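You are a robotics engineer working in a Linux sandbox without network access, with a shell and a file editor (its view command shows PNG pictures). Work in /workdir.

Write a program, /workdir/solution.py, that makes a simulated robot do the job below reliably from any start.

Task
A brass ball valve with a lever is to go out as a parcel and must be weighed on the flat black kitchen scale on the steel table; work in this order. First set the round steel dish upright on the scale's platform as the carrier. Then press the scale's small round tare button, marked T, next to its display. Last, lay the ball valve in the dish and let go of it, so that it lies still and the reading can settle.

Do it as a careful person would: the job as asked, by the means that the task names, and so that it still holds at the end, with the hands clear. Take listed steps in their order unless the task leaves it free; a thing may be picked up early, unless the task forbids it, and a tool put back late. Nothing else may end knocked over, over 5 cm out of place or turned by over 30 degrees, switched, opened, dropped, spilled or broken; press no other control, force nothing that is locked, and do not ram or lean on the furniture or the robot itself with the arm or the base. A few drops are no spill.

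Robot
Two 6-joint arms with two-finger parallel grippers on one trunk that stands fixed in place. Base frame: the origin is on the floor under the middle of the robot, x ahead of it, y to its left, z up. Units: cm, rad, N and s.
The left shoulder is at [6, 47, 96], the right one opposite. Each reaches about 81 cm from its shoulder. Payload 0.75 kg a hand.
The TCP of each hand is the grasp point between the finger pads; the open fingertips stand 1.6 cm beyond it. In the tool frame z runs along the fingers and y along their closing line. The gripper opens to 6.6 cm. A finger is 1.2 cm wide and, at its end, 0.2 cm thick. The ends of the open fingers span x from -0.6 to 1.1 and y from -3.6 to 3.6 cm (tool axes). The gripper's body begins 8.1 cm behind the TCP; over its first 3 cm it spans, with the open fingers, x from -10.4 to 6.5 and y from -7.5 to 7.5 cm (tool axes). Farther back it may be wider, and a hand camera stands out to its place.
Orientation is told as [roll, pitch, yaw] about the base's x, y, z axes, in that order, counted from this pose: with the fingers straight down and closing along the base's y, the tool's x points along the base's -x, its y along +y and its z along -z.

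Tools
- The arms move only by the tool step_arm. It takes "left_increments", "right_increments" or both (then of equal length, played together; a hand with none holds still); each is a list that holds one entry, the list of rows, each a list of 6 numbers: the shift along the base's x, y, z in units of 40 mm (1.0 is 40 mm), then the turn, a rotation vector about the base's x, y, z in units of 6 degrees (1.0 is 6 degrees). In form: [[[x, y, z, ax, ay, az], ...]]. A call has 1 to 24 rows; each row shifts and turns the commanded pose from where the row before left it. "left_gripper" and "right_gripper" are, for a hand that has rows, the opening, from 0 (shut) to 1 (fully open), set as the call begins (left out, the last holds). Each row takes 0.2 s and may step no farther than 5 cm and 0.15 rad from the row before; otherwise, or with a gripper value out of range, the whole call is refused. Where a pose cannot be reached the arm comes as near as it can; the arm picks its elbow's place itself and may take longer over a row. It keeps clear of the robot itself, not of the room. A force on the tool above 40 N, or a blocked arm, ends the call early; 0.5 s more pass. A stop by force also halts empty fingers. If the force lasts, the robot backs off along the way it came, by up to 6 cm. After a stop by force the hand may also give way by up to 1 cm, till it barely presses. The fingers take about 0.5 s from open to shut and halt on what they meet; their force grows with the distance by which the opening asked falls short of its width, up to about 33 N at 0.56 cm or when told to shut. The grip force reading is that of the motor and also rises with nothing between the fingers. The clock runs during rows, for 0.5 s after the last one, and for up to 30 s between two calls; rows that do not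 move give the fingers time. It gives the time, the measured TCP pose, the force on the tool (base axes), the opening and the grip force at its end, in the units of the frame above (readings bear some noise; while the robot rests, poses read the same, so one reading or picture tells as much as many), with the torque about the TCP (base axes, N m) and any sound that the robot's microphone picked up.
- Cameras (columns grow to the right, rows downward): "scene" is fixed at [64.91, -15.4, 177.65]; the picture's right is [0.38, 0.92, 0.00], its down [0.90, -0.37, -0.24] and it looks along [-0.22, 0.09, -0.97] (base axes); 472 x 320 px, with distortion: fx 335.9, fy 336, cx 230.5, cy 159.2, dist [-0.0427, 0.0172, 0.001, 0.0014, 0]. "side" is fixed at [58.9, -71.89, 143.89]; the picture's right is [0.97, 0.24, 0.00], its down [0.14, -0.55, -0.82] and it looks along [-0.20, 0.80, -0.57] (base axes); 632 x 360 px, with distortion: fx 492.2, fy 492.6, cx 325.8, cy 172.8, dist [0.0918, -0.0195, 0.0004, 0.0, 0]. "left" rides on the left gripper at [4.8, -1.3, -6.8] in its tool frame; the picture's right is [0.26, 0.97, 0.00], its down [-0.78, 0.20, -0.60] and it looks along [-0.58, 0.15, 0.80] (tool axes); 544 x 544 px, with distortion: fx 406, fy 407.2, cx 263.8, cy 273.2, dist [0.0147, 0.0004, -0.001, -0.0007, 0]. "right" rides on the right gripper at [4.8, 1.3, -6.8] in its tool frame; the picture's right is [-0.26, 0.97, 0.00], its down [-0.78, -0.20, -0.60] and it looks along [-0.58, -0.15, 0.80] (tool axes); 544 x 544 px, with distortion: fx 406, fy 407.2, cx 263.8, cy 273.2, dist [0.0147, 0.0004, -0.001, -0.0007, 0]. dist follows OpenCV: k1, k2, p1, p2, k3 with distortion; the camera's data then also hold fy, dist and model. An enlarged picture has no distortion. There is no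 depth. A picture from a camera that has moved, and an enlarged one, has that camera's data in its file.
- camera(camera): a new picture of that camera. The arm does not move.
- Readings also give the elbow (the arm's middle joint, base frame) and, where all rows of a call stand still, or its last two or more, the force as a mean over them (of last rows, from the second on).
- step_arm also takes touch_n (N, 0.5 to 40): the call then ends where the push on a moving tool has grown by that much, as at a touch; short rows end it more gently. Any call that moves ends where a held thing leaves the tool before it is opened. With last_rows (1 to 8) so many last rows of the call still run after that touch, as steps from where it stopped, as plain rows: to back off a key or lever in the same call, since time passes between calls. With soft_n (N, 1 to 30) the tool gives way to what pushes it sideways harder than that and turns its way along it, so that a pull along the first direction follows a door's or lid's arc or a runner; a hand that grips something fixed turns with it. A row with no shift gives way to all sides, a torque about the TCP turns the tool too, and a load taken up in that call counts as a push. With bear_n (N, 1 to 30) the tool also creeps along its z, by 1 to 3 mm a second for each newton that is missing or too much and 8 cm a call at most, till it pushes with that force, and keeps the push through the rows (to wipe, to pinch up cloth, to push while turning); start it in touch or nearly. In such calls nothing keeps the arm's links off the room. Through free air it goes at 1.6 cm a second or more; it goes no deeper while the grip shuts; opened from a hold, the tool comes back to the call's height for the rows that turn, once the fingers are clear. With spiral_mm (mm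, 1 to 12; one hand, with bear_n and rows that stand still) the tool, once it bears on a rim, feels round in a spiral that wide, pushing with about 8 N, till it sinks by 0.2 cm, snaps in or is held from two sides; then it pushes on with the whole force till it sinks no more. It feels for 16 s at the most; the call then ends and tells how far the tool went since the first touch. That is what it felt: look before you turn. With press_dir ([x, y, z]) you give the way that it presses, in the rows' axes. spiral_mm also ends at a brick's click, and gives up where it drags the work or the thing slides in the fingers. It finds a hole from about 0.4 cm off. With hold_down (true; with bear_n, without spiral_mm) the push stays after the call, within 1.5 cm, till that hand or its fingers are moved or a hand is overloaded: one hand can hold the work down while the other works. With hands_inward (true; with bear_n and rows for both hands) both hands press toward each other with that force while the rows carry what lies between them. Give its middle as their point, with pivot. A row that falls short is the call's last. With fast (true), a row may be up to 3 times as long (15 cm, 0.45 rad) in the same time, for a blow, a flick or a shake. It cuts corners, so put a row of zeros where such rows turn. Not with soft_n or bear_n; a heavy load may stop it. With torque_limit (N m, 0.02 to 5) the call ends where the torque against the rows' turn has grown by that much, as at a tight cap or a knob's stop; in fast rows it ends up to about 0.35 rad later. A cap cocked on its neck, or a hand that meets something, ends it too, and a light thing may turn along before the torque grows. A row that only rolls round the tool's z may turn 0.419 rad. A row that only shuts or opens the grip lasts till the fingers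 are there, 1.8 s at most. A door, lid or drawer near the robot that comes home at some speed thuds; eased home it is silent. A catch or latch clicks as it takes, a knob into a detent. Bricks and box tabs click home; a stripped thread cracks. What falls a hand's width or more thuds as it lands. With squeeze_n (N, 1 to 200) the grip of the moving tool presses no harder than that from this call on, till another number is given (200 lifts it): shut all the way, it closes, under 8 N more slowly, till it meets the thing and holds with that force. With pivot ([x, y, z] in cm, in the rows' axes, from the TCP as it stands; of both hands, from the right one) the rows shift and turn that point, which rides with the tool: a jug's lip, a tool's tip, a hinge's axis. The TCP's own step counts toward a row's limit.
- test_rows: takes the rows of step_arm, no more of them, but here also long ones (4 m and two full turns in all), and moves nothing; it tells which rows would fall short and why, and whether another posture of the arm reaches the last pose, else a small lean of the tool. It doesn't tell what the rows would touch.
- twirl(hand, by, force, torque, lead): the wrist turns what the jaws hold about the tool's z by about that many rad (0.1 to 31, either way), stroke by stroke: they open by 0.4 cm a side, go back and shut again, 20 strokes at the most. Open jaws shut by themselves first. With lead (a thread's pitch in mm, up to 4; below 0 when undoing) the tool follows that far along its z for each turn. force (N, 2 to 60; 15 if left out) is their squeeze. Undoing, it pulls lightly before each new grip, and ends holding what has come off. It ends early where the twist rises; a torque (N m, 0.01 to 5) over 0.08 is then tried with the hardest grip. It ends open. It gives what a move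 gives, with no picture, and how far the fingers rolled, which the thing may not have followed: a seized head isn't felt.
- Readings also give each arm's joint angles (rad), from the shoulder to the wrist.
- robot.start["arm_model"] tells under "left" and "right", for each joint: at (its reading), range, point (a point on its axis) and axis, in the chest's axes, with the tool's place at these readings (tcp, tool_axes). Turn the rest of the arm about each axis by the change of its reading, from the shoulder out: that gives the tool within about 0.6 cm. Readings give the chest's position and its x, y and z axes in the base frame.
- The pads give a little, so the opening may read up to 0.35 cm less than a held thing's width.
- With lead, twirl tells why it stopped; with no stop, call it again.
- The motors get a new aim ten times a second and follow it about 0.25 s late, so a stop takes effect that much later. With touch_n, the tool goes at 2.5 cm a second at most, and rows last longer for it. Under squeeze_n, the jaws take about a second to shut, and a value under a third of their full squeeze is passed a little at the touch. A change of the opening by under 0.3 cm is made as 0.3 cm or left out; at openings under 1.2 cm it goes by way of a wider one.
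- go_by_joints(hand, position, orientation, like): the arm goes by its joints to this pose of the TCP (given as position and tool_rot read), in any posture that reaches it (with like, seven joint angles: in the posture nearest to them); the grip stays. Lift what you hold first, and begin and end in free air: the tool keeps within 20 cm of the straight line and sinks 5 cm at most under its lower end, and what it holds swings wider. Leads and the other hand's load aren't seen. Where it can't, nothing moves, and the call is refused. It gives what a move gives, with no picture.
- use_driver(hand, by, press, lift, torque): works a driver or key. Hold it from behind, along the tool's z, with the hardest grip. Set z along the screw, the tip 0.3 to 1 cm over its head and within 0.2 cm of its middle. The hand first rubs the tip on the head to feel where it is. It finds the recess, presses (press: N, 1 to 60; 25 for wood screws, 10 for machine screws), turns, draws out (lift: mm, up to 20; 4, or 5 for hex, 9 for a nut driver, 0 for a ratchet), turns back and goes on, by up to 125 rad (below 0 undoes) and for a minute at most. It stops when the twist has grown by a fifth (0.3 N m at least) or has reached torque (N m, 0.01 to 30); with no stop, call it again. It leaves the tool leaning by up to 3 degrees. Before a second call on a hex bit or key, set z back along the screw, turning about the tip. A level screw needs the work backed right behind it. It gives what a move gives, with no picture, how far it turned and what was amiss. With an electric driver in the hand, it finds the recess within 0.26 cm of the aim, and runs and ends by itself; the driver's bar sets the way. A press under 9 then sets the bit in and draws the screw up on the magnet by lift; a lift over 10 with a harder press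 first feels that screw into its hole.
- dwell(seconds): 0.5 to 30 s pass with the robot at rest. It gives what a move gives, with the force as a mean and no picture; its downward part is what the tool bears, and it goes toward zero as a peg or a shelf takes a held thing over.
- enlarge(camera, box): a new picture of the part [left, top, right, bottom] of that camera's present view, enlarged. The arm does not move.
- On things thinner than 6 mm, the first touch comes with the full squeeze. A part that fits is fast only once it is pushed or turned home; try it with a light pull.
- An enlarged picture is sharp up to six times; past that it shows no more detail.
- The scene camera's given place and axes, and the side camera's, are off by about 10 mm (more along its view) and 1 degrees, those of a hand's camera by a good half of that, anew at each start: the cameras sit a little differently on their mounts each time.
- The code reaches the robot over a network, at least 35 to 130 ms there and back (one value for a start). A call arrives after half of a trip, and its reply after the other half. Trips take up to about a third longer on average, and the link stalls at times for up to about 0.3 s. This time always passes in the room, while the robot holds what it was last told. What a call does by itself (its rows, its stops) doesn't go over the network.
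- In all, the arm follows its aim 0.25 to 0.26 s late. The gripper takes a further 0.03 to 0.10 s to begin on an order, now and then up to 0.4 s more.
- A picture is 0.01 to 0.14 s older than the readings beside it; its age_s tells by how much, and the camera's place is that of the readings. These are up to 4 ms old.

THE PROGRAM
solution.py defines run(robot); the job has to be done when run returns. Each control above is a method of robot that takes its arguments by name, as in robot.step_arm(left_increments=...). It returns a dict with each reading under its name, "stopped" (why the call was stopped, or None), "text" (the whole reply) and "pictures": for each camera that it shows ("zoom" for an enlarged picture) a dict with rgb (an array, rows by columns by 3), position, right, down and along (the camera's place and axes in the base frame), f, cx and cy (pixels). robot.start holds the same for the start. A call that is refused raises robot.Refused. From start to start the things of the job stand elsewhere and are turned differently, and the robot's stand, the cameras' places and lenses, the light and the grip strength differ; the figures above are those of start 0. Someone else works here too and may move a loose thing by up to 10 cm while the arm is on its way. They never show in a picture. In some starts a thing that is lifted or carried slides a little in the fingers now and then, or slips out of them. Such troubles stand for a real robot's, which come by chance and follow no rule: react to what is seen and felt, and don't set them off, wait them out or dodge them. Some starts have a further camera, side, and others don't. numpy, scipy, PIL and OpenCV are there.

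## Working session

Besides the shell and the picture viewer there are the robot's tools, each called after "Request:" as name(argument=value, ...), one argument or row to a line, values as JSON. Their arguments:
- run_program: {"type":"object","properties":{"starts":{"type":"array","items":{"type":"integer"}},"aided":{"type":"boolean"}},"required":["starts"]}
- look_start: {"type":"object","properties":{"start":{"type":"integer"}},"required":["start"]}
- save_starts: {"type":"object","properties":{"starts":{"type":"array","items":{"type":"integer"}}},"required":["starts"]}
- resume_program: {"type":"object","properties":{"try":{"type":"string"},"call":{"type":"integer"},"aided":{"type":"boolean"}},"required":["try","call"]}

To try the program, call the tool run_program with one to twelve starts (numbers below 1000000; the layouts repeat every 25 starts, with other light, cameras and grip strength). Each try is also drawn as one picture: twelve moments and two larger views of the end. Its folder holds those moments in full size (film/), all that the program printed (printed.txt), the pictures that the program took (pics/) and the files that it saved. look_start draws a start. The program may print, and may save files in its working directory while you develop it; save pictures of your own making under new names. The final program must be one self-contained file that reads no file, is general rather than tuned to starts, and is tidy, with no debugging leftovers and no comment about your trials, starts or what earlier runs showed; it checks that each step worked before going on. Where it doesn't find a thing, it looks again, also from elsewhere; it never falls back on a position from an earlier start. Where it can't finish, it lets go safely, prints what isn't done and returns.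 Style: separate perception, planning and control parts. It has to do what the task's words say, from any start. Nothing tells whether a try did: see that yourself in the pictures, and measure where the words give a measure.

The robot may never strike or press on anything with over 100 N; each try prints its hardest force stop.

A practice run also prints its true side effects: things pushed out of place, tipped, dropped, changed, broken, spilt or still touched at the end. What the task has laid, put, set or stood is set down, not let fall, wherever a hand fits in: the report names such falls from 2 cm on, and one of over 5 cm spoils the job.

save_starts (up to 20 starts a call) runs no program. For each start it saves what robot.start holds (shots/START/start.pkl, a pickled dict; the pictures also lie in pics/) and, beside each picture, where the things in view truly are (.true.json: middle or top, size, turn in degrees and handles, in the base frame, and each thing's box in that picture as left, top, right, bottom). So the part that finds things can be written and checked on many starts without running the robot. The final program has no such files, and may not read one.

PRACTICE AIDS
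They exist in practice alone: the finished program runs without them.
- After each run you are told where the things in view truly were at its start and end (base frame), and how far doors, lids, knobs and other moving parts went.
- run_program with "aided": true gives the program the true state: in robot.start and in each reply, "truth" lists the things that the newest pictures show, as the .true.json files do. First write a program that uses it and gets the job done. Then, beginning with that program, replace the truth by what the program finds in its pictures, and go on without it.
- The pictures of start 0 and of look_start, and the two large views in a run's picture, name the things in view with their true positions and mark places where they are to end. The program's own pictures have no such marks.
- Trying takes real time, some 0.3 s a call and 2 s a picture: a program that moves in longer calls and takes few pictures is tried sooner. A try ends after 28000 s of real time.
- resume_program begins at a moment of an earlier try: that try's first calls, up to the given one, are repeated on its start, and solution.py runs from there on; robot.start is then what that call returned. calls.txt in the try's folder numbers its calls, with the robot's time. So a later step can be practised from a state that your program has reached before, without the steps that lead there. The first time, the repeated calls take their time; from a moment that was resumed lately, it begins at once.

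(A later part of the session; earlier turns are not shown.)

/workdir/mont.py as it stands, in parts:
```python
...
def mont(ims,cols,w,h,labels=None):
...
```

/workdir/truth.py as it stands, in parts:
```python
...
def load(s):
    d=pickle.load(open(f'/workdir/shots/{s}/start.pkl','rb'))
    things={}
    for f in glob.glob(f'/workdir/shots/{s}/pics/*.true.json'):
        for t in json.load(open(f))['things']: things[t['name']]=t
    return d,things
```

```bash
cd /workdir && ls && ls dev runs && cat dev/base.py dev/base2.py dev/cam.py
```

```text
dev
mont.py
pics
runs
shots
solution.py
start0
tab.py
truth.py
v
dev:
a1.py
a2.py
a3.py
a4.py
a5.py
a6.py
a7.py
base.py
base2.py
cam.py
e1.py
e2.py
e3.py
e4.py
fit.py
kin.py

runs:
003_start0
004_start10
005_start25
006_start32
import numpy as np, pickle, time
from scipy.spatial.transform import Rotation as Rot
R0=np.diag([-1.,1.,-1.])
def pose(r,h):
    return np.array(r[h+'_position'],float), Rot.from_euler('xyz',r[h+'_tool_rot']).as_matrix()@R0
class X:
    def __init__(s,robot):
        s.r=robot; s.last=robot.start; s.log=[]
    def rec(s,tag,r):
        s.log.append((tag,r)); 
        if 'left_position' in r: s.last=r
        return r
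    def go(s,h,p,R,step=3.0,astep=0.12,grip=None,hold=0,tag='go',**kw):
        p0,Ra=pose(s.last,h)
        d=np.array(p)-p0; w=Rot.from_matrix(R@Ra.T).as_rotvec()
        n=int(max(1,np.ceil(np.linalg.norm(d)/step),np.ceil(np.linalg.norm(w)/astep)))
        rows=[list(map(float,np.r_[d/n/4,w/n/np.radians(6)]))]*n+[[0.]*6]*hold
        for i in range(0,len(rows),24):
            a={h+'_increments':[rows[i:i+24]]}
            if grip is not None: a[h+'_gripper']=grip
            t=time.time()
            r=s.rec(tag,s.r.step_arm(**a,**kw))
            q,Q=pose(r,h)
            print(tag,h,'t',r['clock'],'real %.1f'%(time.time()-t),'err',np.round(q-p,2),np.round(np.degrees(Rot.from_matrix(Q@R.T).as_rotvec()),1),'F',r[h+'_contact_force'],'w',r[h+'_gripper_width'],r[h+'_gripper_force'],r['stopped'],list(r.get('pictures',{})))
        return r
    def shot(s,c,tag='shot',box=None):
        t=time.time()
        r=s.r.camera(camera=c) if box is None else s.r.enlarge(camera=c,box=box)
        s.log.append((tag,dict(r,state={k:v for k,v in s.last.items() if k!='pictures'})))
        print('shot',c,tag,'real %.1f'%(time.time()-t),r.get('clock'),{k:v['rgb'].shape for k,v in r['pictures'].items()})
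        return r
    def save(s): pickle.dump(s.log,open('log.pkl','wb'))
def ori(az,tilt,roll=0):
    "tool leaning by tilt (deg) toward azimuth az, rolled about own z"
    return (Rot.from_euler('z',az,degrees=True)*Rot.from_euler('y',-tilt,degrees=True)*Rot.from_euler('z',roll,degrees=True)).as_matrix()@R0
class Y(X):
    def __init__(s,robot):
        super().__init__(robot); s.cmd={h:pose(robot.start,h) for h in('left','right')}
    def to(s,h,p,R,tag='to',step=3.0,astep=.12,grip=None,hold=0,quiet=False,**kw):
        p0,Ra=s.cmd[h]; d=np.array(p)-p0; w=Rot.from_matrix(R@Ra.T).as_rotvec()
        n=int(max(1,np.ceil(np.linalg.norm(d)/step),np.ceil(np.linalg.norm(w)/astep)))
        rows=[list(map(float,np.r_[d/n/4,w/n/np.radians(6)]))]*n+[[0.]*6]*hold
        s.cmd[h]=(np.array(p,float),R)
        for i in range(0,len(rows),24):
            a={h+'_increments':[rows[i:i+24]]}
            if grip is not None: a[h+'_gripper']=grip
            r=s.r.step_arm(**a,**kw); r=s.rec(tag,dict(r,cmd=s.cmd[h],hand=h,hold=hold,n=n))
        q,Q=pose(r,h)
        if not quiet: print(tag,h,r['clock'],'at',q,'err',np.round(q-p,2),np.round(np.degrees(Rot.from_matrix(Q@R.T).as_rotvec()),1),'F',r[h+'_contact_force'],'w',r[h+'_gripper_width'],r['stopped'],
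            [(t['name'][-5:],t.get('centre'),t.get('yaw'),t.get('tilt'),t.get('now')) for t in r.get('truth',[]) if 'valve' in t['name']])
        return r
    def zoom(s,name,P,half):
        c=s.r.start['pictures'][name]
        q=np.array(P)-c['position']; z=q@c['along']; u=c['cx']+c['f']*(q@c['right'])/z; v=c['cy']+c['f']*(q@c['down'])/z
        h=half*c['f']/z; H,W=c['rgb'].shape[:2]
        b=[int(max(0,u-h*W/H)),int(max(0,v-h)),int(min(W,u+h*W/H)),int(min(H,v+h))]
        return s.shot(name,'z'+name,b)
import numpy as np, cv2
from scipy.spatial.transform import Rotation as Rot
class Cam:
    def __init__(s,p):
        s.rgb=p['rgb']; s.p=np.array(p['position'],float)
        M=np.array([p['right'],p['down'],p['along']],float).T
        u,_,v=np.linalg.svd(M); s.R=u@v
        s.K=np.array([[p['f'],0,p['cx']],[0,p.get('fy',p['f']),p['cy']],[0,0,1.]])
        s.d=np.array(p.get('dist',np.zeros(5)),float)
    def proj(s,X,R=None,p=None):
        R=s.R if R is None else R; p=s.p if p is None else p
        c=(np.atleast_2d(X)-p)@R; x=c[:,0]/c[:,2]; y=c[:,1]/c[:,2]
        k1,k2,p1,p2,k3=s.d; r2=x*x+y*y; g=1+k1*r2+k2*r2*r2+k3*r2**3
        xd=x*g+2*p1*x*y+p2*(r2+2*x*x); yd=y*g+p1*(r2+2*y*y)+2*p2*x*y
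        return np.c_[xd*s.K[0,0]+s.K[0,2],yd*s.K[1,1]+s.K[1,2]]
    def ray(s,uv):
        n=cv2.undistortPoints(np.array(uv,float).reshape(-1,1,2),s.K,s.d).reshape(-1,2)
        return np.c_[n,np.ones(len(n))]@s.R.T
    def plane(s,uv,z):
        r=s.ray(uv); return s.p+r*((z-s.p[2])/r[:,2])[:,None]
    def ortho(s,x0,x1,y0,y1,z,res=0.05):
        xs=np.arange(x1,x0,-res); ys=np.arange(y1,y0,-res)
        X,Y=np.meshgrid(xs,ys,indexing='ij')
        uv=s.proj(np.c_[X.ravel(),Y.ravel(),np.full(X.size,z)]).astype(np.float32).reshape(*X.shape,2)
        return cv2.remap(s.rgb,uv[...,0],uv[...,1],cv2.INTER_LINEAR)
```

```bash
cd /workdir && cat dev/kin.py dev/fit.py dev/a5.py truth.py mont.py
```

```text
import numpy as np
from scipy.spatial.transform import Rotation as Rot
L1,L2,L3=30.585,30.005,19.97
SH={'left':np.array([6,47,96.]),'right':np.array([6,-47,96.])}
def Ry(a): return Rot.from_rotvec([0,a,0]).as_matrix()
def Rz(a): return Rot.from_rotvec([0,0,a]).as_matrix()
def Rx(a): return Rot.from_rotvec([a,0,0]).as_matrix()
C=np.array([[0,0,1.],[0,1,0],[-1,0,0]]) # tool axes in the last link (x along fingers)
def fk(h,q):
    A=Rz(q[0]); U=A@Ry(-q[1]); F=U@Ry(q[2]); G=F@Rx(q[3]); W=G@Ry(q[4]); T=W@Rx(q[5])
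    e=SH[h]+L1*U[:,0]; w=e+L2*F[:,0]; p=w+L3*T[:,0]
    ax=[np.array([0,0,1.]),-A[:,1],A[:,1],F[:,0],G[:,1],T[:,0]]; pt=[SH[h],SH[h],e,w,w,w]
    J=np.array([np.r_[np.cross(a,p-o)/100,a] for a,o in zip(ax,pt)]).T
    return p,T@C,J
def ik(h,p,R):
    w=p-L3*R[:,2]-SH[h]; d=min(np.linalg.norm(w),L1+L2-1e-3)
    a=np.arctan2(w[1],w[0]); el=np.arctan2(w[2],np.hypot(w[0],w[1]))
    s=el+np.arccos((L1**2+d*d-L2**2)/(2*L1*d)); b=np.pi-np.arccos((L1**2+L2**2-d*d)/(2*L1*L2))
    M=(Rz(a)@Ry(b-s)).T@R@C.T
    return np.array([a,s,b,np.arctan2(M[1,0],-M[2,0]),np.arccos(M[0,0]),np.arctan2(M[0,1],M[0,2])])
from cam import *
from scipy.optimize import least_squares
from scipy.ndimage import map_coordinates, gaussian_filter
def rrect(cx,cy,hx,hy,r,z,ds=0.4):
    P=[];N=[]
    for sx,sy,a0 in [(1,1,0),(-1,1,90),(-1,-1,180),(1,-1,270)]:
        if r>0:
            for a in np.radians(a0+np.arange(7.5,90,15)):
                n=np.array([np.cos(a),np.sin(a)]); P.append(np.array([cx+sx*(hx-r),cy+sy*(hy-r)])+r*n); N.append(n)
    for s in(1,-1):
        for t in np.arange(-(hy-r)+ds/2,hy-r,ds): P.append([cx+s*hx,cy+t]);N.append([s,0])
        for t in np.arange(-(hx-r)+ds/2,hx-r,ds): P.append([cx+t,cy+s*hy]);N.append([0,s])
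    P=np.array(P);N=np.array(N,float)
    return np.c_[P,np.full(len(P),z)],np.c_[N,np.zeros(len(N))]
def search(c,g,R,p,P,N,pol,rng):
    uv=c.proj(P,R,p); T=np.cross([0,0,1.],N); t=c.proj(P+0.01*T,R,p)-uv; t/=np.linalg.norm(t,axis=1)[:,None]
    n=np.c_[-t[:,1],t[:,0]]; o=c.proj(P+0.01*N,R,p)-uv; n*=np.sign((n*o).sum(1))[:,None]
    s=np.arange(-rng-1,rng+1.01,0.5); q=uv[:,None]+s[None,:,None]*n[:,None]
    v=map_coordinates(g,[q[...,1],q[...,0]],order=1,cval=np.nan)
    d=(v[:,4:]-v[:,:-4])*pol[:,None]; s=s[2:-2]
    ok=~np.isnan(d).any(1); d=np.nan_to_num(d); k=d.argmax(1).clip(1,len(s)-2); i=np.arange(len(P))
    a,b,e=d[i,k-1],d[i,k],d[i,k+1]; off=s[k]+0.25*((a-e)/np.minimum(a-2*b+e,-1e-6)).clip(-1,1)
    return uv+off[:,None]*n,n,ok&(b>15)
def fit_scale(c,ctr,disp=(-8.6,0,1.2,3.0),rad=2.0,p0=None,R0=None):
    g=gaussian_filter(c.rgb.astype(float).mean(2),0.7)
    P1,N1=rrect(ctr[0],ctr[1],11,8.5,rad,86.8); P2,N2=rrect(ctr[0]+disp[0],ctr[1]+disp[1],disp[2],disp[3],0,86.8,0.15)
    k=((c.p-P1)*N1).sum(1)<1.0
    P=np.r_[P1[k],P2];N=np.r_[N1[k],N2];pol=np.r_[np.ones(k.sum()),-np.ones(len(P2))]
    # coarse shift
    best=None
    for dx in np.arange(-3,3.1,.25):
        for dy in np.arange(-3,3.1,.25):
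            a=c.proj(P+[dx,dy,0]+.35*N);b=c.proj(P+[dx,dy,0]-.35*N)
            d=np.nan_to_num(map_coordinates(g,a.T[::-1],order=0,cval=np.nan)-map_coordinates(g,b.T[::-1],order=0,cval=np.nan))*pol
            sc=d.clip(-40,40).sum()
            if best is None or sc>best[0]: best=(sc,dx,dy)
    x=np.r_[0,0,0,-best[1],-best[2],0.]
    get=lambda x:(Rot.from_rotvec(x[:3]).as_matrix()@c.R,c.p+x[3:])
    for rng,sc in[(14,3),(10,2),(6,1),(3,.5),(2,.4)]:
        q,n,ok=search(c,g,*get(x),P,N,pol,rng)
        f=lambda x:((c.proj(P[ok],*get(x))-q[ok])*n[ok]).sum(1)
        x=least_squares(f,x,loss='cauchy',f_scale=sc).x
    res=np.full(len(P),np.nan);res[ok]=f(x)
    return get(x),res,P,N,k.sum()
import sys; sys.path.insert(0,'dev')
from fit import *; from base import pose
sys.path.insert(0,'.'); from mont import mont; from truth import load
import pickle
np.set_printoptions(precision=3,suppress=True,linewidth=200)
def toolcam(pic,st,h):
    c=Cam(pic); t,T=pose(st,h); c.p=T.T@(c.p-t); c.R=T.T@c.R; return c
# model: xa, xb, ztip, top edge (dx,dy per -z), bottom edge (dx,dy), ya(outer thickness)
def model(m,w):
    xa,xb,z,ax,ay,bx,by,th=m; P=[];T=[];S=[]
    for s in(-1,1):
        for t in np.arange(.3,2.6,.1): P.append([xa+ax*t,s*(w/2+th+ay*t),z-t]);T.append([ax,s*ay,-1]);S.append(s)
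        for t in np.linspace(.15,.85,12): P.append([xa+(xb-xa)*t,s*w/2,z]);T.append([1,0,0]);S.append(s)
        for t in np.arange(.2,4,.15): P.append([xb+bx*t,s*(w/2+by*t),z-t]);T.append([-bx,-s*by,1]);S.append(s)
    return np.array(P),np.array(T,float),np.array(S)
def nrm(c,R,p,P,T,S):
    uv=c.proj(P,R,p); t=c.proj(P+.01*T,R,p)-uv; t/=np.linalg.norm(t,axis=1)[:,None]
    return uv,np.c_[t[:,1],-t[:,0]]*S[:,None]
def srch(g,uv,n,rng):
    s=np.arange(-rng-1,rng+1.01,0.5); q=uv[:,None]+s[None,:,None]*n[:,None]
    v=map_coordinates(g,[q[...,1],q[...,0]],order=1,cval=np.nan)
    d=(v[:,4:]-v[:,:-4]); s=s[2:-2]
    ok=~np.isnan(d).any(1); d=np.nan_to_num(d); k=d.argmax(1).clip(1,len(s)-2); i=np.arange(len(uv))
    a,b,e=d[i,k-1],d[i,k],d[i,k+1]; off=s[k]+0.25*((a-e)/np.minimum(a-2*b+e,-1e-6)).clip(-1,1)
    return uv+off[:,None]*n,ok&(b>15)
def calib(c,m,w):
    g=gaussian_filter(c.rgb.astype(float).mean(2),.7); P,T,S=model(m,w)
    best=(-1e9,)
    uv0,n=nrm(c,c.R,c.p,P,T,S)
    for dz in np.arange(-1.2,1.21,.3):
        uv=c.proj(P,c.R,c.p+dz*c.R[:,2]); D=np.array([(a,b) for a in range(-70,71,3) for b in range(-70,71,3)])
        a=(uv+4*n)[None]+D[:,None]; b=(uv-4*n)[None]+D[:,None]
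        d=np.nan_to_num(map_coordinates(g,[a[...,1],a[...,0]],order=0,cval=np.nan)-map_coordinates(g,[b[...,1],b[...,0]],order=0,cval=np.nan)).clip(-50,50).sum(1)
        k=d.argmax()
        if d[k]>best[0]: best=(d[k],dz,D[k])
    x=np.r_[0,0,0,c.R@[-best[2][0]*9.3/406,-best[2][1]*9.3/406,best[1]]]
    get=lambda x:(Rot.from_rotvec(x[:3]).as_matrix()@c.R,c.p+x[3:])
    for rng,sc in[(12,3),(8,2),(4,1),(3,.5)]:
        uv,n=nrm(c,*get(x),P,T,S); q,ok=srch(g,uv,n,rng)
        f=lambda x:np.r_[((c.proj(P[ok],*get(x))-q[ok])*n[ok]).sum(1),x[:3]/.008]
        x=least_squares(f,x,loss='cauchy',f_scale=sc).x
    return x,q,n,ok,np.median(abs(f(x)))
C=[]
for s in range(40):
    d,_=load(s)
    for h in('left','right'): C.append((toolcam(d['pictures'][h],d,h),d[h+'_gripper_width'],h))
m=np.array([.55,-.45,1.6,.17,.25,-.25,0,.1])
if len(sys.argv)>1: m=np.array(eval(sys.argv[1]))
from scipy.sparse import lil_matrix
for it in range(3):
    O=[calib(c,m,w) for c,w,h in C]
    print('res',np.median([o[4] for o in O]),np.max([o[4] for o in O]))
    def F(v):
        out=[]
        for i,((c,w,h),(x,q,n,ok,_)) in enumerate(zip(C,O)):
            x=v[8+6*i:14+6*i]; P=model(v[:8],w)[0]
            out.append(np.r_[(((c.proj(P,Rot.from_rotvec(x[:3]).as_matrix()@c.R,c.p+x[3:])-q)*n).sum(1))*ok,x[:3]/.008*.7,x[3:]/.4*.7])
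        return np.concatenate(out)
    v=np.r_[m,np.concatenate([o[0] for o in O])]; L=len(F(v))//len(C)
    J=lil_matrix((L*len(C),len(v)),dtype=int); J[:,:8]=1
    for i in range(len(C)): J[i*L:(i+1)*L,8+6*i:14+6*i]=1
    v=least_squares(F,v,jac_sparsity=J,loss='soft_l1',f_scale=1.5,max_nfev=25,x_scale='jac').x; m=v[:8]; X=v[8:].reshape(-1,6)
    print(m.tolist(),'\n mean L',X[0::2].mean(0),'R',X[1::2].mean(0),'std',X.std(0))
print([round(o[4],2) for o in O])
import json,pickle,glob,numpy as np
def load(s):
    d=pickle.load(open(f'/workdir/shots/{s}/start.pkl','rb'))
    things={}
    for f in glob.glob(f'/workdir/shots/{s}/pics/*.true.json'):
        for t in json.load(open(f))['things']: things[t['name']]=t
    return d,things
import sys,cv2,numpy as np
def mont(ims,cols,w,h,labels=None):
    rows=(len(ims)+cols-1)//cols
    M=np.zeros((rows*h,cols*w,3),np.uint8)
    for i,im in enumerate(ims):
        s=min(w/im.shape[1],h/im.shape[0])
        r=cv2.resize(im,(int(im.shape[1]*s),int(im.shape[0]*s)),interpolation=cv2.INTER_AREA if s<1 else cv2.INTER_CUBIC)
        if labels: cv2.putText(r,str(labels[i]),(4,18),0,0.6,(0,255,0),2)
        M[(i//cols)*h:(i//cols)*h+r.shape[0],(i%cols)*w:(i%cols)*w+r.shape[1]]=r
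    return M
if __name__=='__main__':
    for k,(a,b) in enumerate([(0,12),(12,25)]):
        ims=[cv2.imread(f'shots/{s}/pics/000_scene.png') for s in range(a,b)]
        cv2.imwrite(f'v/scene{k}.png',mont(ims,4,472,340,list(range(a,b))))
```

View /workdir/v/scene0.png

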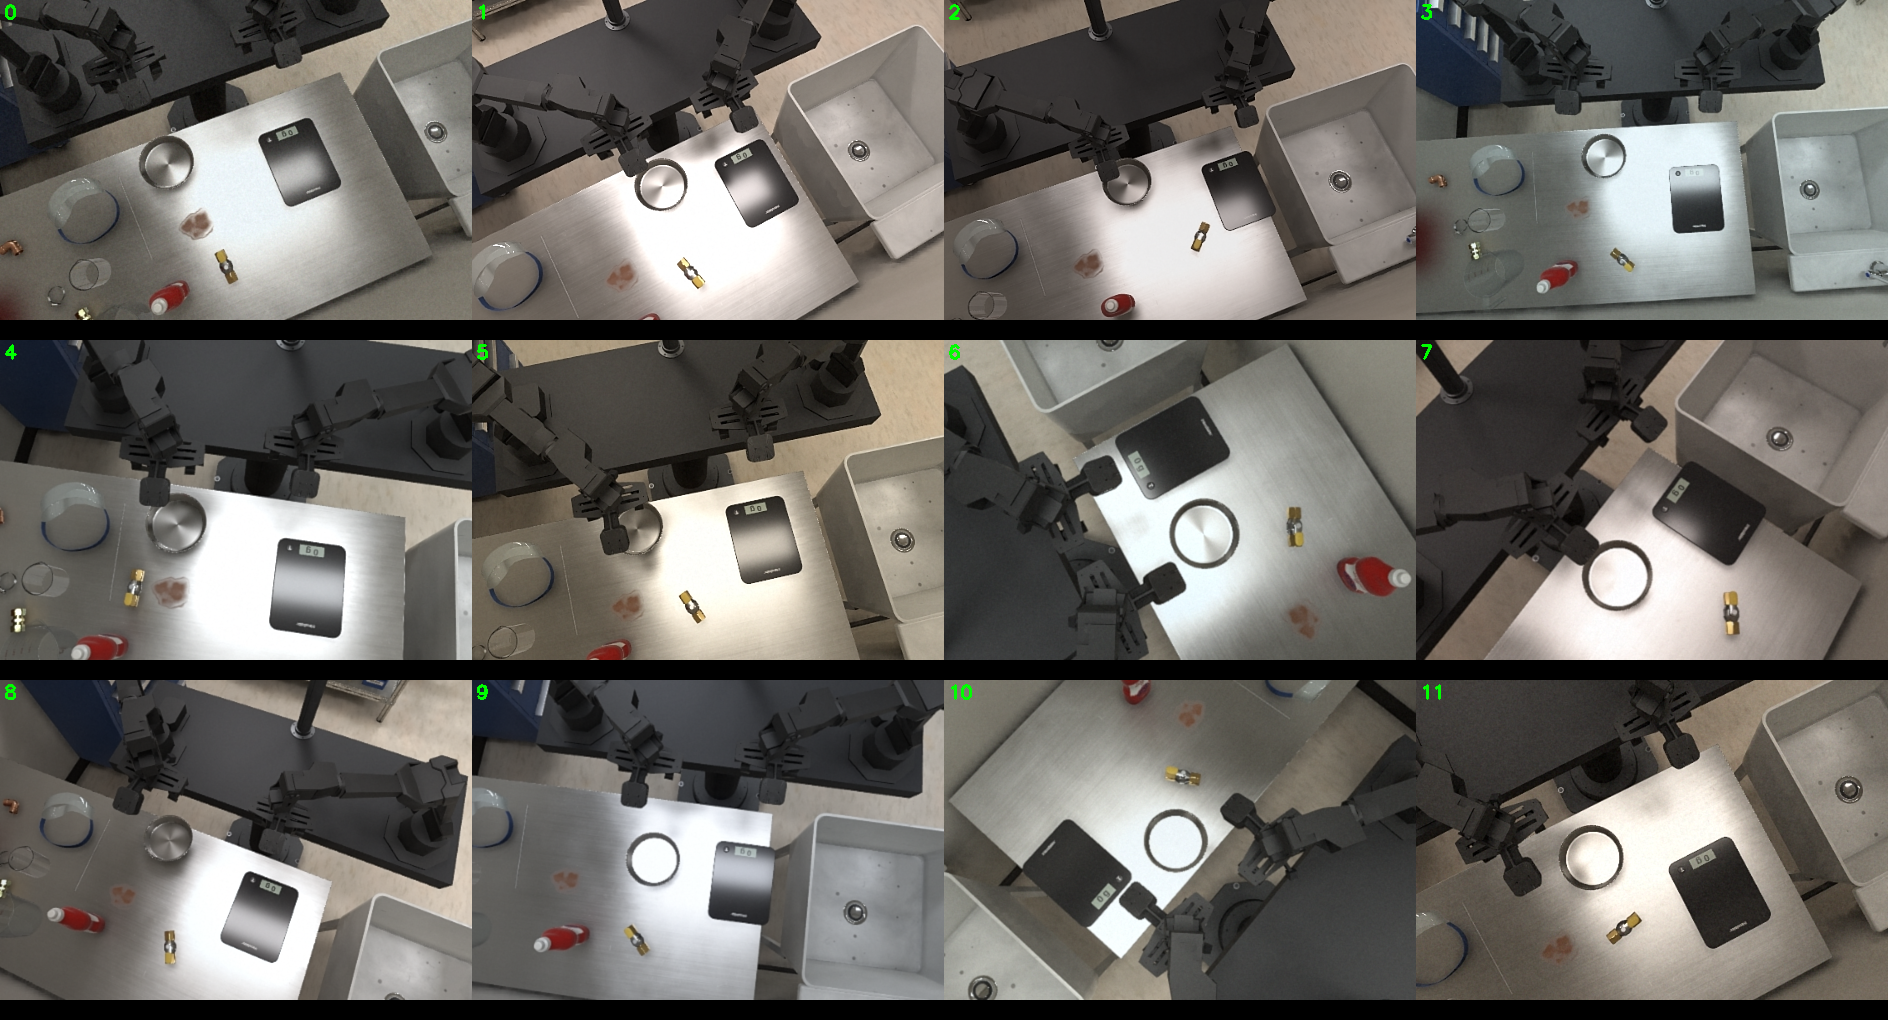

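```bash
cd /workdir && cat tab.py && python tab.py | head -40; ls v; python -c "
from truth import load
d,t=load(0)
for k,v in t.items(): print(k,v)
print(d.keys())
"
```

```text
import json,pickle,glob,sys
for s in range(0,40):
    d=pickle.load(open(f'shots/{s}/start.pkl','rb'))
    things={}
    for f in glob.glob(f'shots/{s}/pics/*.true.json'):
        for t in json.load(open(f))['things']: things[t['name']]=t
    print('==',s,list(d['pictures']),d['left_position'],d['right_position'],d['chest position'], 'scene',d['pictures']['scene']['position'],d['pictures']['scene']['rgb'].shape,d['pictures']['scene']['f'], d['pictures']['left']['rgb'].shape, d['pictures']['left']['f'])
    for n,t in sorted(things.items()):
        print('    ',n,t.get('centre',t.get('top')),t.get('size'),t.get('yaw'),t.get('tilt'),t.get('foot_top_z'))
== 0 ['scene', 'right', 'left', 'side'] [28.09, 7.4, 110.16] [28.03, -21.7, 112.61] [0.01, 0.01, 96.0] scene [ 64.91 -15.4  177.65] (320, 472, 3) 335.9 (544, 544, 3) 406.0
     ball valve [70.8, -18.0, 87.2] [8.5, 3.4, 4.4] -175.0 0 [85.0, 89.4]
     kitchen scale [52.0, 11.2, 85.9] [17.0, 22.0, 1.8] -90.0 0 [85.0, 86.8]
     kitchen scale pan [53.8, 11.2, 86.8] [14.6, 14.0] -90.0 None None
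     kitchen scale tare button [43.4, 5.7, 86.9] None None None None
     safety goggles [44.0, -48.0, 88.7] [16.4, 15.9, 7.6] -70.0 1 [84.9, 92.6]
     steel parts dish [39.5, -23.2, 87.1] [15.0, 14.6, 4.2] -26.0 0 [85.0, 89.2]
     stirring rod [50.0, -36.5, 85.3] [25.0, 0.7, 0.7] 4.0 0 [85.0, 85.7]
== 1 ['scene', 'right', 'left', 'side'] [33.86, 10.32, 104.48] [32.26, -14.63, 104.56] [-0.01, -0.01, 96.01] scene [ 62.14 -10.4  175.57] (320, 472, 3) 321.4 (544, 544, 3) 406.0
     ball valve [65.5, -14.4, 87.2] [8.5, 3.4, 4.4] 15.0 0 [85.0, 89.4]
     ball valve lever [66.9, -14.0, 89.8] None None None None
     kitchen scale [52.0, 13.4, 85.9] [17.0, 22.0, 1.8] -90.0 0 [85.0, 86.8]
     kitchen scale pan [53.8, 13.4, 86.8] [14.6, 14.0] -90.0 None None
     kitchen scale tare button [43.4, 7.9, 86.9] None None None None
     steel parts dish [40.8, -11.1, 87.1] [15.0, 14.6, 4.2] 55.0 0 [85.0, 89.2]
     stirring rod [50.0, -46.5, 85.3] [25.0, 0.7, 0.7] 4.0 0 [85.0, 85.7]
     washing-up liquid [72.0, -30.6, 96.2] [7.8, 5.0, 22.5] -90.0 0 [85.0, 107.5]
== 2 ['scene', 'right', 'left', 'side'] [34.15, 24.23, 108.85] [33.73, -10.87, 104.47] [0.0, -0.01, 96.0] scene [ 77.09  -7.29 210.19] (320, 472, 3) 411.3 (544, 544, 3) 406.0
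     ball valve [61.6, 7.3, 87.2] [8.5, 3.4, 4.4] -44.0 0 [85.0, 89.4]
     ball valve lever [62.7, 6.3, 89.8] None None None None
     kitchen scale [52.0, 23.4, 85.9] [17.0, 22.0, 1.8] -90.0 0 [85.0, 86.8]
     kitchen scale pan [53.8, 23.4, 86.8] [14.6, 14.0] -90.0 None None
     kitchen scale tare button [43.4, 17.9, 86.9] None None None None
     steel parts dish [38.7, -8.0, 87.1] [15.0, 14.6, 4.2] -115.0 0 [85.0, 89.2]
     stirring rod [50.0, -41.5, 85.3] [25.0, 0.7, 0.7] 4.0 0 [85.0, 85.7]
     washing-up liquid [72.0, -20.6, 96.2] [7.8, 5.0, 22.5] -90.0 0 [85.0, 107.5]
== 3 ['scene', 'right', 'left', 'side'] [28.0, 7.66, 110.11] [27.88, -21.84, 115.29] [-0.0, -0.01, 96.0] scene [ 57.8   -7.54 180.3 ] (320, 472, 3) 272.9 (544, 544, 3) 406.0
     ball valve [75.0, -17.4, 87.2] [8.5, 3.4, 4.4] 46.0 0 [85.0, 89.4]
     kitchen scale [57.0, 8.0, 85.9] [17.0, 22.0, 1.8] -90.0 0 [85.0, 86.8]
     kitchen scale pan [58.8, 8.0, 86.8] [14.6, 14.0] -90.0 None None
     kitchen scale tare button [48.4, 2.5, 86.9] None None None None
     steel parts dish [41.3, -21.8, 87.1] [15.0, 14.6, 4.2] -22.0 0 [85.0, 89.2]
     stirring rod [50.0, -46.5, 85.3] [25.0, 0.7, 0.7] 4.0 0 [85.0, 85.7]
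== 4 ['scene', 'right', 'left', 'side'] [28.89, 2.73, 104.4] [34.74, -23.26, 107.83] [-0.01, 0.01, 96.0] scene [ 60.93  -7.2  180.52] (320, 472, 3) 383.5 (544, 544, 3) 406.0
     ball valve [58.4, -30.0, 87.2] [8.5, 3.4, 4.4] -1.0 0 [85.0, 89.4]
     ball valve lever [59.9, -30.0, 89.8] None None None None
     kitchen scale [52.0, 11.2, 85.9] [17.0, 22.0, 1.8] -90.0 0 [85.0, 86.8]
     kitchen scale pan [53.8, 11.2, 86.8] [14.6, 14.0] -90.0 None None
     kitchen scale tare button [43.4, 5.7, 86.9] None None None None
     lab beaker [59.8, -50.0, 89.7] [7.5, 7.1, 9.5] 0.0 0 [85.0, 94.5]
a.png
b.png
left0.png
right0.png
scene0.png
scene1.png
side0.png
steel parts dish {'name': 'steel parts dish', 'centre': [39.5, -23.2, 87.1], 'size': [15.0, 14.6, 4.2], 'yaw': -26.0, 'tilt': 0, 'foot_top_z': [85.0, 89.2]}
kitchen scale pan {'name': 'kitchen scale pan', 'top': [53.8, 11.2, 86.8], 'size': [14.6, 14.0], 'yaw': -90.0}
kitchen scale tare button {'name': 'kitchen scale tare button', 'centre': [43.4, 5.7, 86.9], 'handles': [[43.4, 5.7, 87.1]], 'moves': 'slides', 'axis': [0.0, 0.0, -1.0], 'now': -0.0, 'shut_open': [0.0, 0.2], 'box': [175, 247, 196, 265]}
ball valve {'name': 'ball valve', 'centre': [70.8, -18.0, 87.2], 'size': [8.5, 3.4, 4.4], 'yaw': -175.0, 'tilt': 0, 'foot_top_z': [85.0, 89.4]}
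kitchen scale {'name': 'kitchen scale', 'centre': [52.0, 11.2, 85.9], 'size': [17.0, 22.0, 1.8], 'yaw': -90.0, 'tilt': 0, 'foot_top_z': [85.0, 86.8], 'box': [134, 226, 338, 408]}
stirring rod {'name': 'stirring rod', 'centre': [50.0, -36.5, 85.3], 'size': [25.0, 0.7, 0.7], 'yaw': 4.0, 'tilt': 0, 'foot_top_z': [85.0, 85.7]}
safety goggles {'name': 'safety goggles', 'centre': [44.0, -48.0, 88.7], 'size': [16.4, 15.9, 7.6], 'yaw': -70.0, 'tilt': 1, 'foot_top_z': [84.9, 92.6]}
dict_keys(['stopped', 'text', 'clock', 'left_position', 'left_tool_rot', 'left_contact_force', 'left_wrist_torque', 'left_gripper_width', 'left_gripper_force', 'left_joint angles', 'left_elbow', 'right_position', 'right_tool_rot', 'right_contact_force', 'right_wrist_torque', 'right_gripper_width', 'right_gripper_force', 'right_joint angles', 'right_elbow', 'chest position', 'chest axes', 'pictures', 'arm_model'])Traceback (most recent call last):
  File "/workdir/tab.py", line 7, in <module>
    print('==',s,list(d['pictures']),d['left_position'],d['right_position'],d['chest position'], 'scene',d['pictures']['scene']['position'],d['pictures']['scene']['rgb'].shape,d['pictures']['scene']['f'], d['pictures']['left']['rgb'].shape, d['pictures']['left']['f'])
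    ~~~~~^^^^^^^^^^^^^^^^^^^^^^^^^^^^^^^^^^^^^^^^^^^^^^^^^^^^^^^^^^^^^^^^^^^^^^^^^^^^^^^^^^^^^^^^^^^^^^^^^^^^^^^^^^^^^^^^^^^^^^^^^^^^^^^^^^^^^^^^^^^^^^^^^^^^^^^^^^^^^^^^^^^^^^^^^^^^^^^^^^^^^^^^^^^^^^^^^^^^^^^^^^^^^^^^^^^^^^^^^^^^^^^^^^^^^^^^^^^^^^^^^^^^^^^^^^^^^^^^^^^
BrokenPipeError: [Errno 32] Broken pipe
```

```bash
cd /workdir && cat > /tmp/a.py <<'E'
import pickle,cv2,numpy as np,sys
sys.path.insert(0,'/workdir')
from mont import mont
ims=[];lab=[]
for r in ['003_start0','004_start10','005_start25','006_start32']:
    L=pickle.load(open(f'runs/{r}/log.pkl','rb'))
    for i,(t,x) in enumerate(L):
        for k,p in x.get('pictures',{}).items():
            ims.append(p['rgb'][...,::-1].copy()); lab.append(f'{r[:3]} {i} {t} {k}')
print(len(ims),lab)
cv2.imwrite('v/a.png',mont(ims,8,240,240,lab))
E
python /tmp/a.py
python - <<'E'
import sys
sys.path.insert(0,'/workdir')
from truth import load
import numpy as np
for s in range(25):
    d,t=load(s)
    T={}
    for k in range(s,40,25):
        T.update(load(k)[1])
    g=lambda n:(T[n]['centre'][:2],T[n].get('yaw')) if n in T else None
    print(s,'scale',g('kitchen scale')[0],'dish',g('steel parts dish')[0],'valve',g('ball valve'),'bottle',g('washing-up liquid'),'gog',g('safety goggles'),'rod',g('stirring rod'))
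E
```

```text
83 ['003 3 scale left', '003 4 zoom zoom', '003 7 scale left', '003 10 scale left', '003 13 scale left', '003 16 scale left', '003 19 scale left', '003 22 scale left', '003 25 scale left', '003 28 scale left', '003 31 scale left', '003 35 r right', '003 38 r right', '003 41 r right', '003 44 r right', '003 47 r right', '003 50 r right', '003 51 side side', '003 52 scene scene', '003 53 sidez zoom', '003 55 shut right', '003 57 half right', '003 58 side side', '003 59 scene scene', '004 5 finger right', '004 7 finger right', '004 9 finger right', '004 11 finger right', '004 13 finger right', '004 15 finger right', '004 17 finger right', '004 20 valve right', '004 23 valve right', '004 26 valve right', '004 29 valve right', '004 32 valve right', '004 35 valve right', '004 38 valve right', '004 41 valve right', '004 44 valve right', '004 47 valve right', '004 50 valve right', '004 53 side side', '004 54 side side', '004 55 zside zoom', '004 56 scene scene', '004 57 zscene zoom', '004 58 side side', '004 59 zside zoom', '004 60 scene scene', '004 61 zscene zoom', '004 64 side side', '004 65 zside zoom', '004 68 side side', '004 69 zside zoom', '004 72 side side', '004 73 zside zoom', '004 76 side side', '004 77 zside zoom', '004 80 side side', '004 81 zside zoom', '004 86 scale left', '004 89 scale left', '004 92 scale left', '004 95 scale left', '004 98 scale left', '004 101 scale left', '004 104 scale left', '004 107 scale left', '004 110 scale left', '004 113 scale left', '004 116 scale left', '004 119 scale left', '005 26 pre right', '005 29 at right', '005 31 held right', '005 33 zside zoom', '005 34 held right', '005 37 zside zoom', '005 47 zside zoom', '005 51 zside zoom', '005 58 btn left', '005 66 zside zoom']
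0 scale [52.0, 11.2] dish [39.5, -23.2] valve ([70.8, -18.0], -175.0) bottle ([72.0, -32.8], -90.0) gog ([44.0, -48.0], -70.0) rod ([50.0, -36.5], 4.0)
1 scale [52.0, 13.4] dish [40.8, -11.1] valve ([65.5, -14.4], 15.0) bottle ([72.0, -30.6], -90.0) gog None rod ([50.0, -46.5], 4.0)
2 scale [52.0, 23.4] dish [38.7, -8.0] valve ([61.6, 7.3], -44.0) bottle ([72.0, -20.6], -90.0) gog None rod ([50.0, -41.5], 4.0)
3 scale [57.0, 8.0] dish [41.3, -21.8] valve ([75.0, -17.4], 46.0) bottle ([77.0, -36.0], -90.0) gog ([44.0, -58.0], -70.0) rod ([50.0, -46.5], 4.0)
4 scale [52.0, 11.2] dish [41.6, -22.7] valve ([58.4, -30.0], -1.0) bottle ([72.0, -32.8], -90.0) gog ([44.0, -48.0], -70.0) rod ([50.0, -36.5], 4.0)
5 scale [48.0, 13.0] dish [38.1, -20.4] valve ([61.4, -9.7], -156.0) bottle ([68.0, -31.0], -90.0) gog ([44.0, -53.0], -70.0) rod ([50.0, -41.5], 4.0)
6 scale [52.0, 15.6] dish [48.3, -4.9] valve ([66.3, -13.3], -120.0) bottle ([72.0, -28.4], -90.0) gog None rod ([50.0, -46.5], 4.0)
7 scale [52.0, 8.9] dish [43.7, -15.1] valve ([67.8, -7.7], 125.0) bottle ([72.0, -35.1], -90.0) gog None rod ([50.0, -56.5], 4.0)
8 scale [48.3, 8.0] dish [37.5, -25.8] valve ([65.7, -12.1], 27.0) bottle ([68.3, -36.0], -90.0) gog ([44.0, -58.0], -70.0) rod ([50.0, -46.5], 4.0)
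9 scale [52.0, 8.0] dish [49.0, -17.3] valve ([71.2, -18.6], -136.0) bottle None gog None rod None
10 scale [57.0, 21.7] dish [44.1, 0.9] valve ([53.2, -12.4], 29.0) bottle None gog None rod ([55.0, -41.5], 4.0)
11 scale [63.0, 8.0] dish [42.5, -14.9] valve ([60.3, -15.5], 102.0) bottle None gog ([44.0, -58.0], -70.0) rod ([50.0, -46.5], 4.0)
12 scale [52.0, 11.8] dish [45.8, -11.5] valve ([66.5, -14.1], 12.0) bottle None gog None rod ([50.0, -46.5], 4.0)
13 scale [58.1, 8.0] dish [48.1, -18.5] valve ([75.3, -17.5], 83.0) bottle ([78.1, -36.0], -90.0) gog ([44.0, -58.0], -70.0) rod ([50.0, -46.5], 4.0)
14 scale [52.0, 19.0] dish [40.3, 1.0] valve ([55.5, -11.1], -33.0) bottle ([72.0, -25.0], -90.0) gog ([44.0, -43.0], -70.0) rod ([50.0, -31.5], 4.0)
15 scale [52.0, 16.0] dish [40.9, -13.1] valve ([74.1, -15.7], 42.0) bottle None gog None rod ([50.0, -41.5], 4.0)
16 scale [48.7, 18.0] dish [45.3, -5.5] valve ([65.1, -7.5], 53.0) bottle ([68.7, -26.0], -90.0) gog ([44.0, -48.0], -70.0) rod ([50.0, -36.5], 4.0)
17 scale [52.0, 21.8] dish [37.7, -5.6] valve ([56.1, -13.2], -88.0) bottle ([72.0, -22.2], -90.0) gog ([44.0, -48.0], -70.0) rod ([50.0, -36.5], 4.0)
18 scale [52.0, 28.6] dish [39.8, -4.8] valve ([62.6, -5.3], 162.0) bottle None gog ([44.0, -43.0], -70.0) rod ([50.0, -31.5], 4.0)
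19 scale [52.0, 23.8] dish [40.7, -5.3] valve ([62.3, -4.4], 37.0) bottle ([72.0, -20.2], -90.0) gog ([44.0, -48.0], -70.0) rod ([50.0, -36.5], 4.0)
20 scale [52.0, 27.4] dish [49.2, -5.0] valve ([64.0, 8.9], 2.0) bottle None gog None rod ([50.0, -36.5], 4.0)
21 scale [52.0, 7.4] dish [40.6, -18.4] valve ([66.2, -8.5], -12.0) bottle None gog None rod None
22 scale [59.8, 8.0] dish [39.7, -17.1] valve ([68.3, -10.3], 0.0) bottle None gog None rod ([50.0, -46.5], 4.0)
23 scale [57.4, 18.0] dish [44.4, -14.6] valve ([65.4, 3.3], -120.0) bottle None gog None rod ([50.0, -36.5], 4.0)
24 scale [52.0, 2.5] dish [45.6, -23.8] valve ([71.8, -30.9], -52.0) bottle None gog None rod None
```

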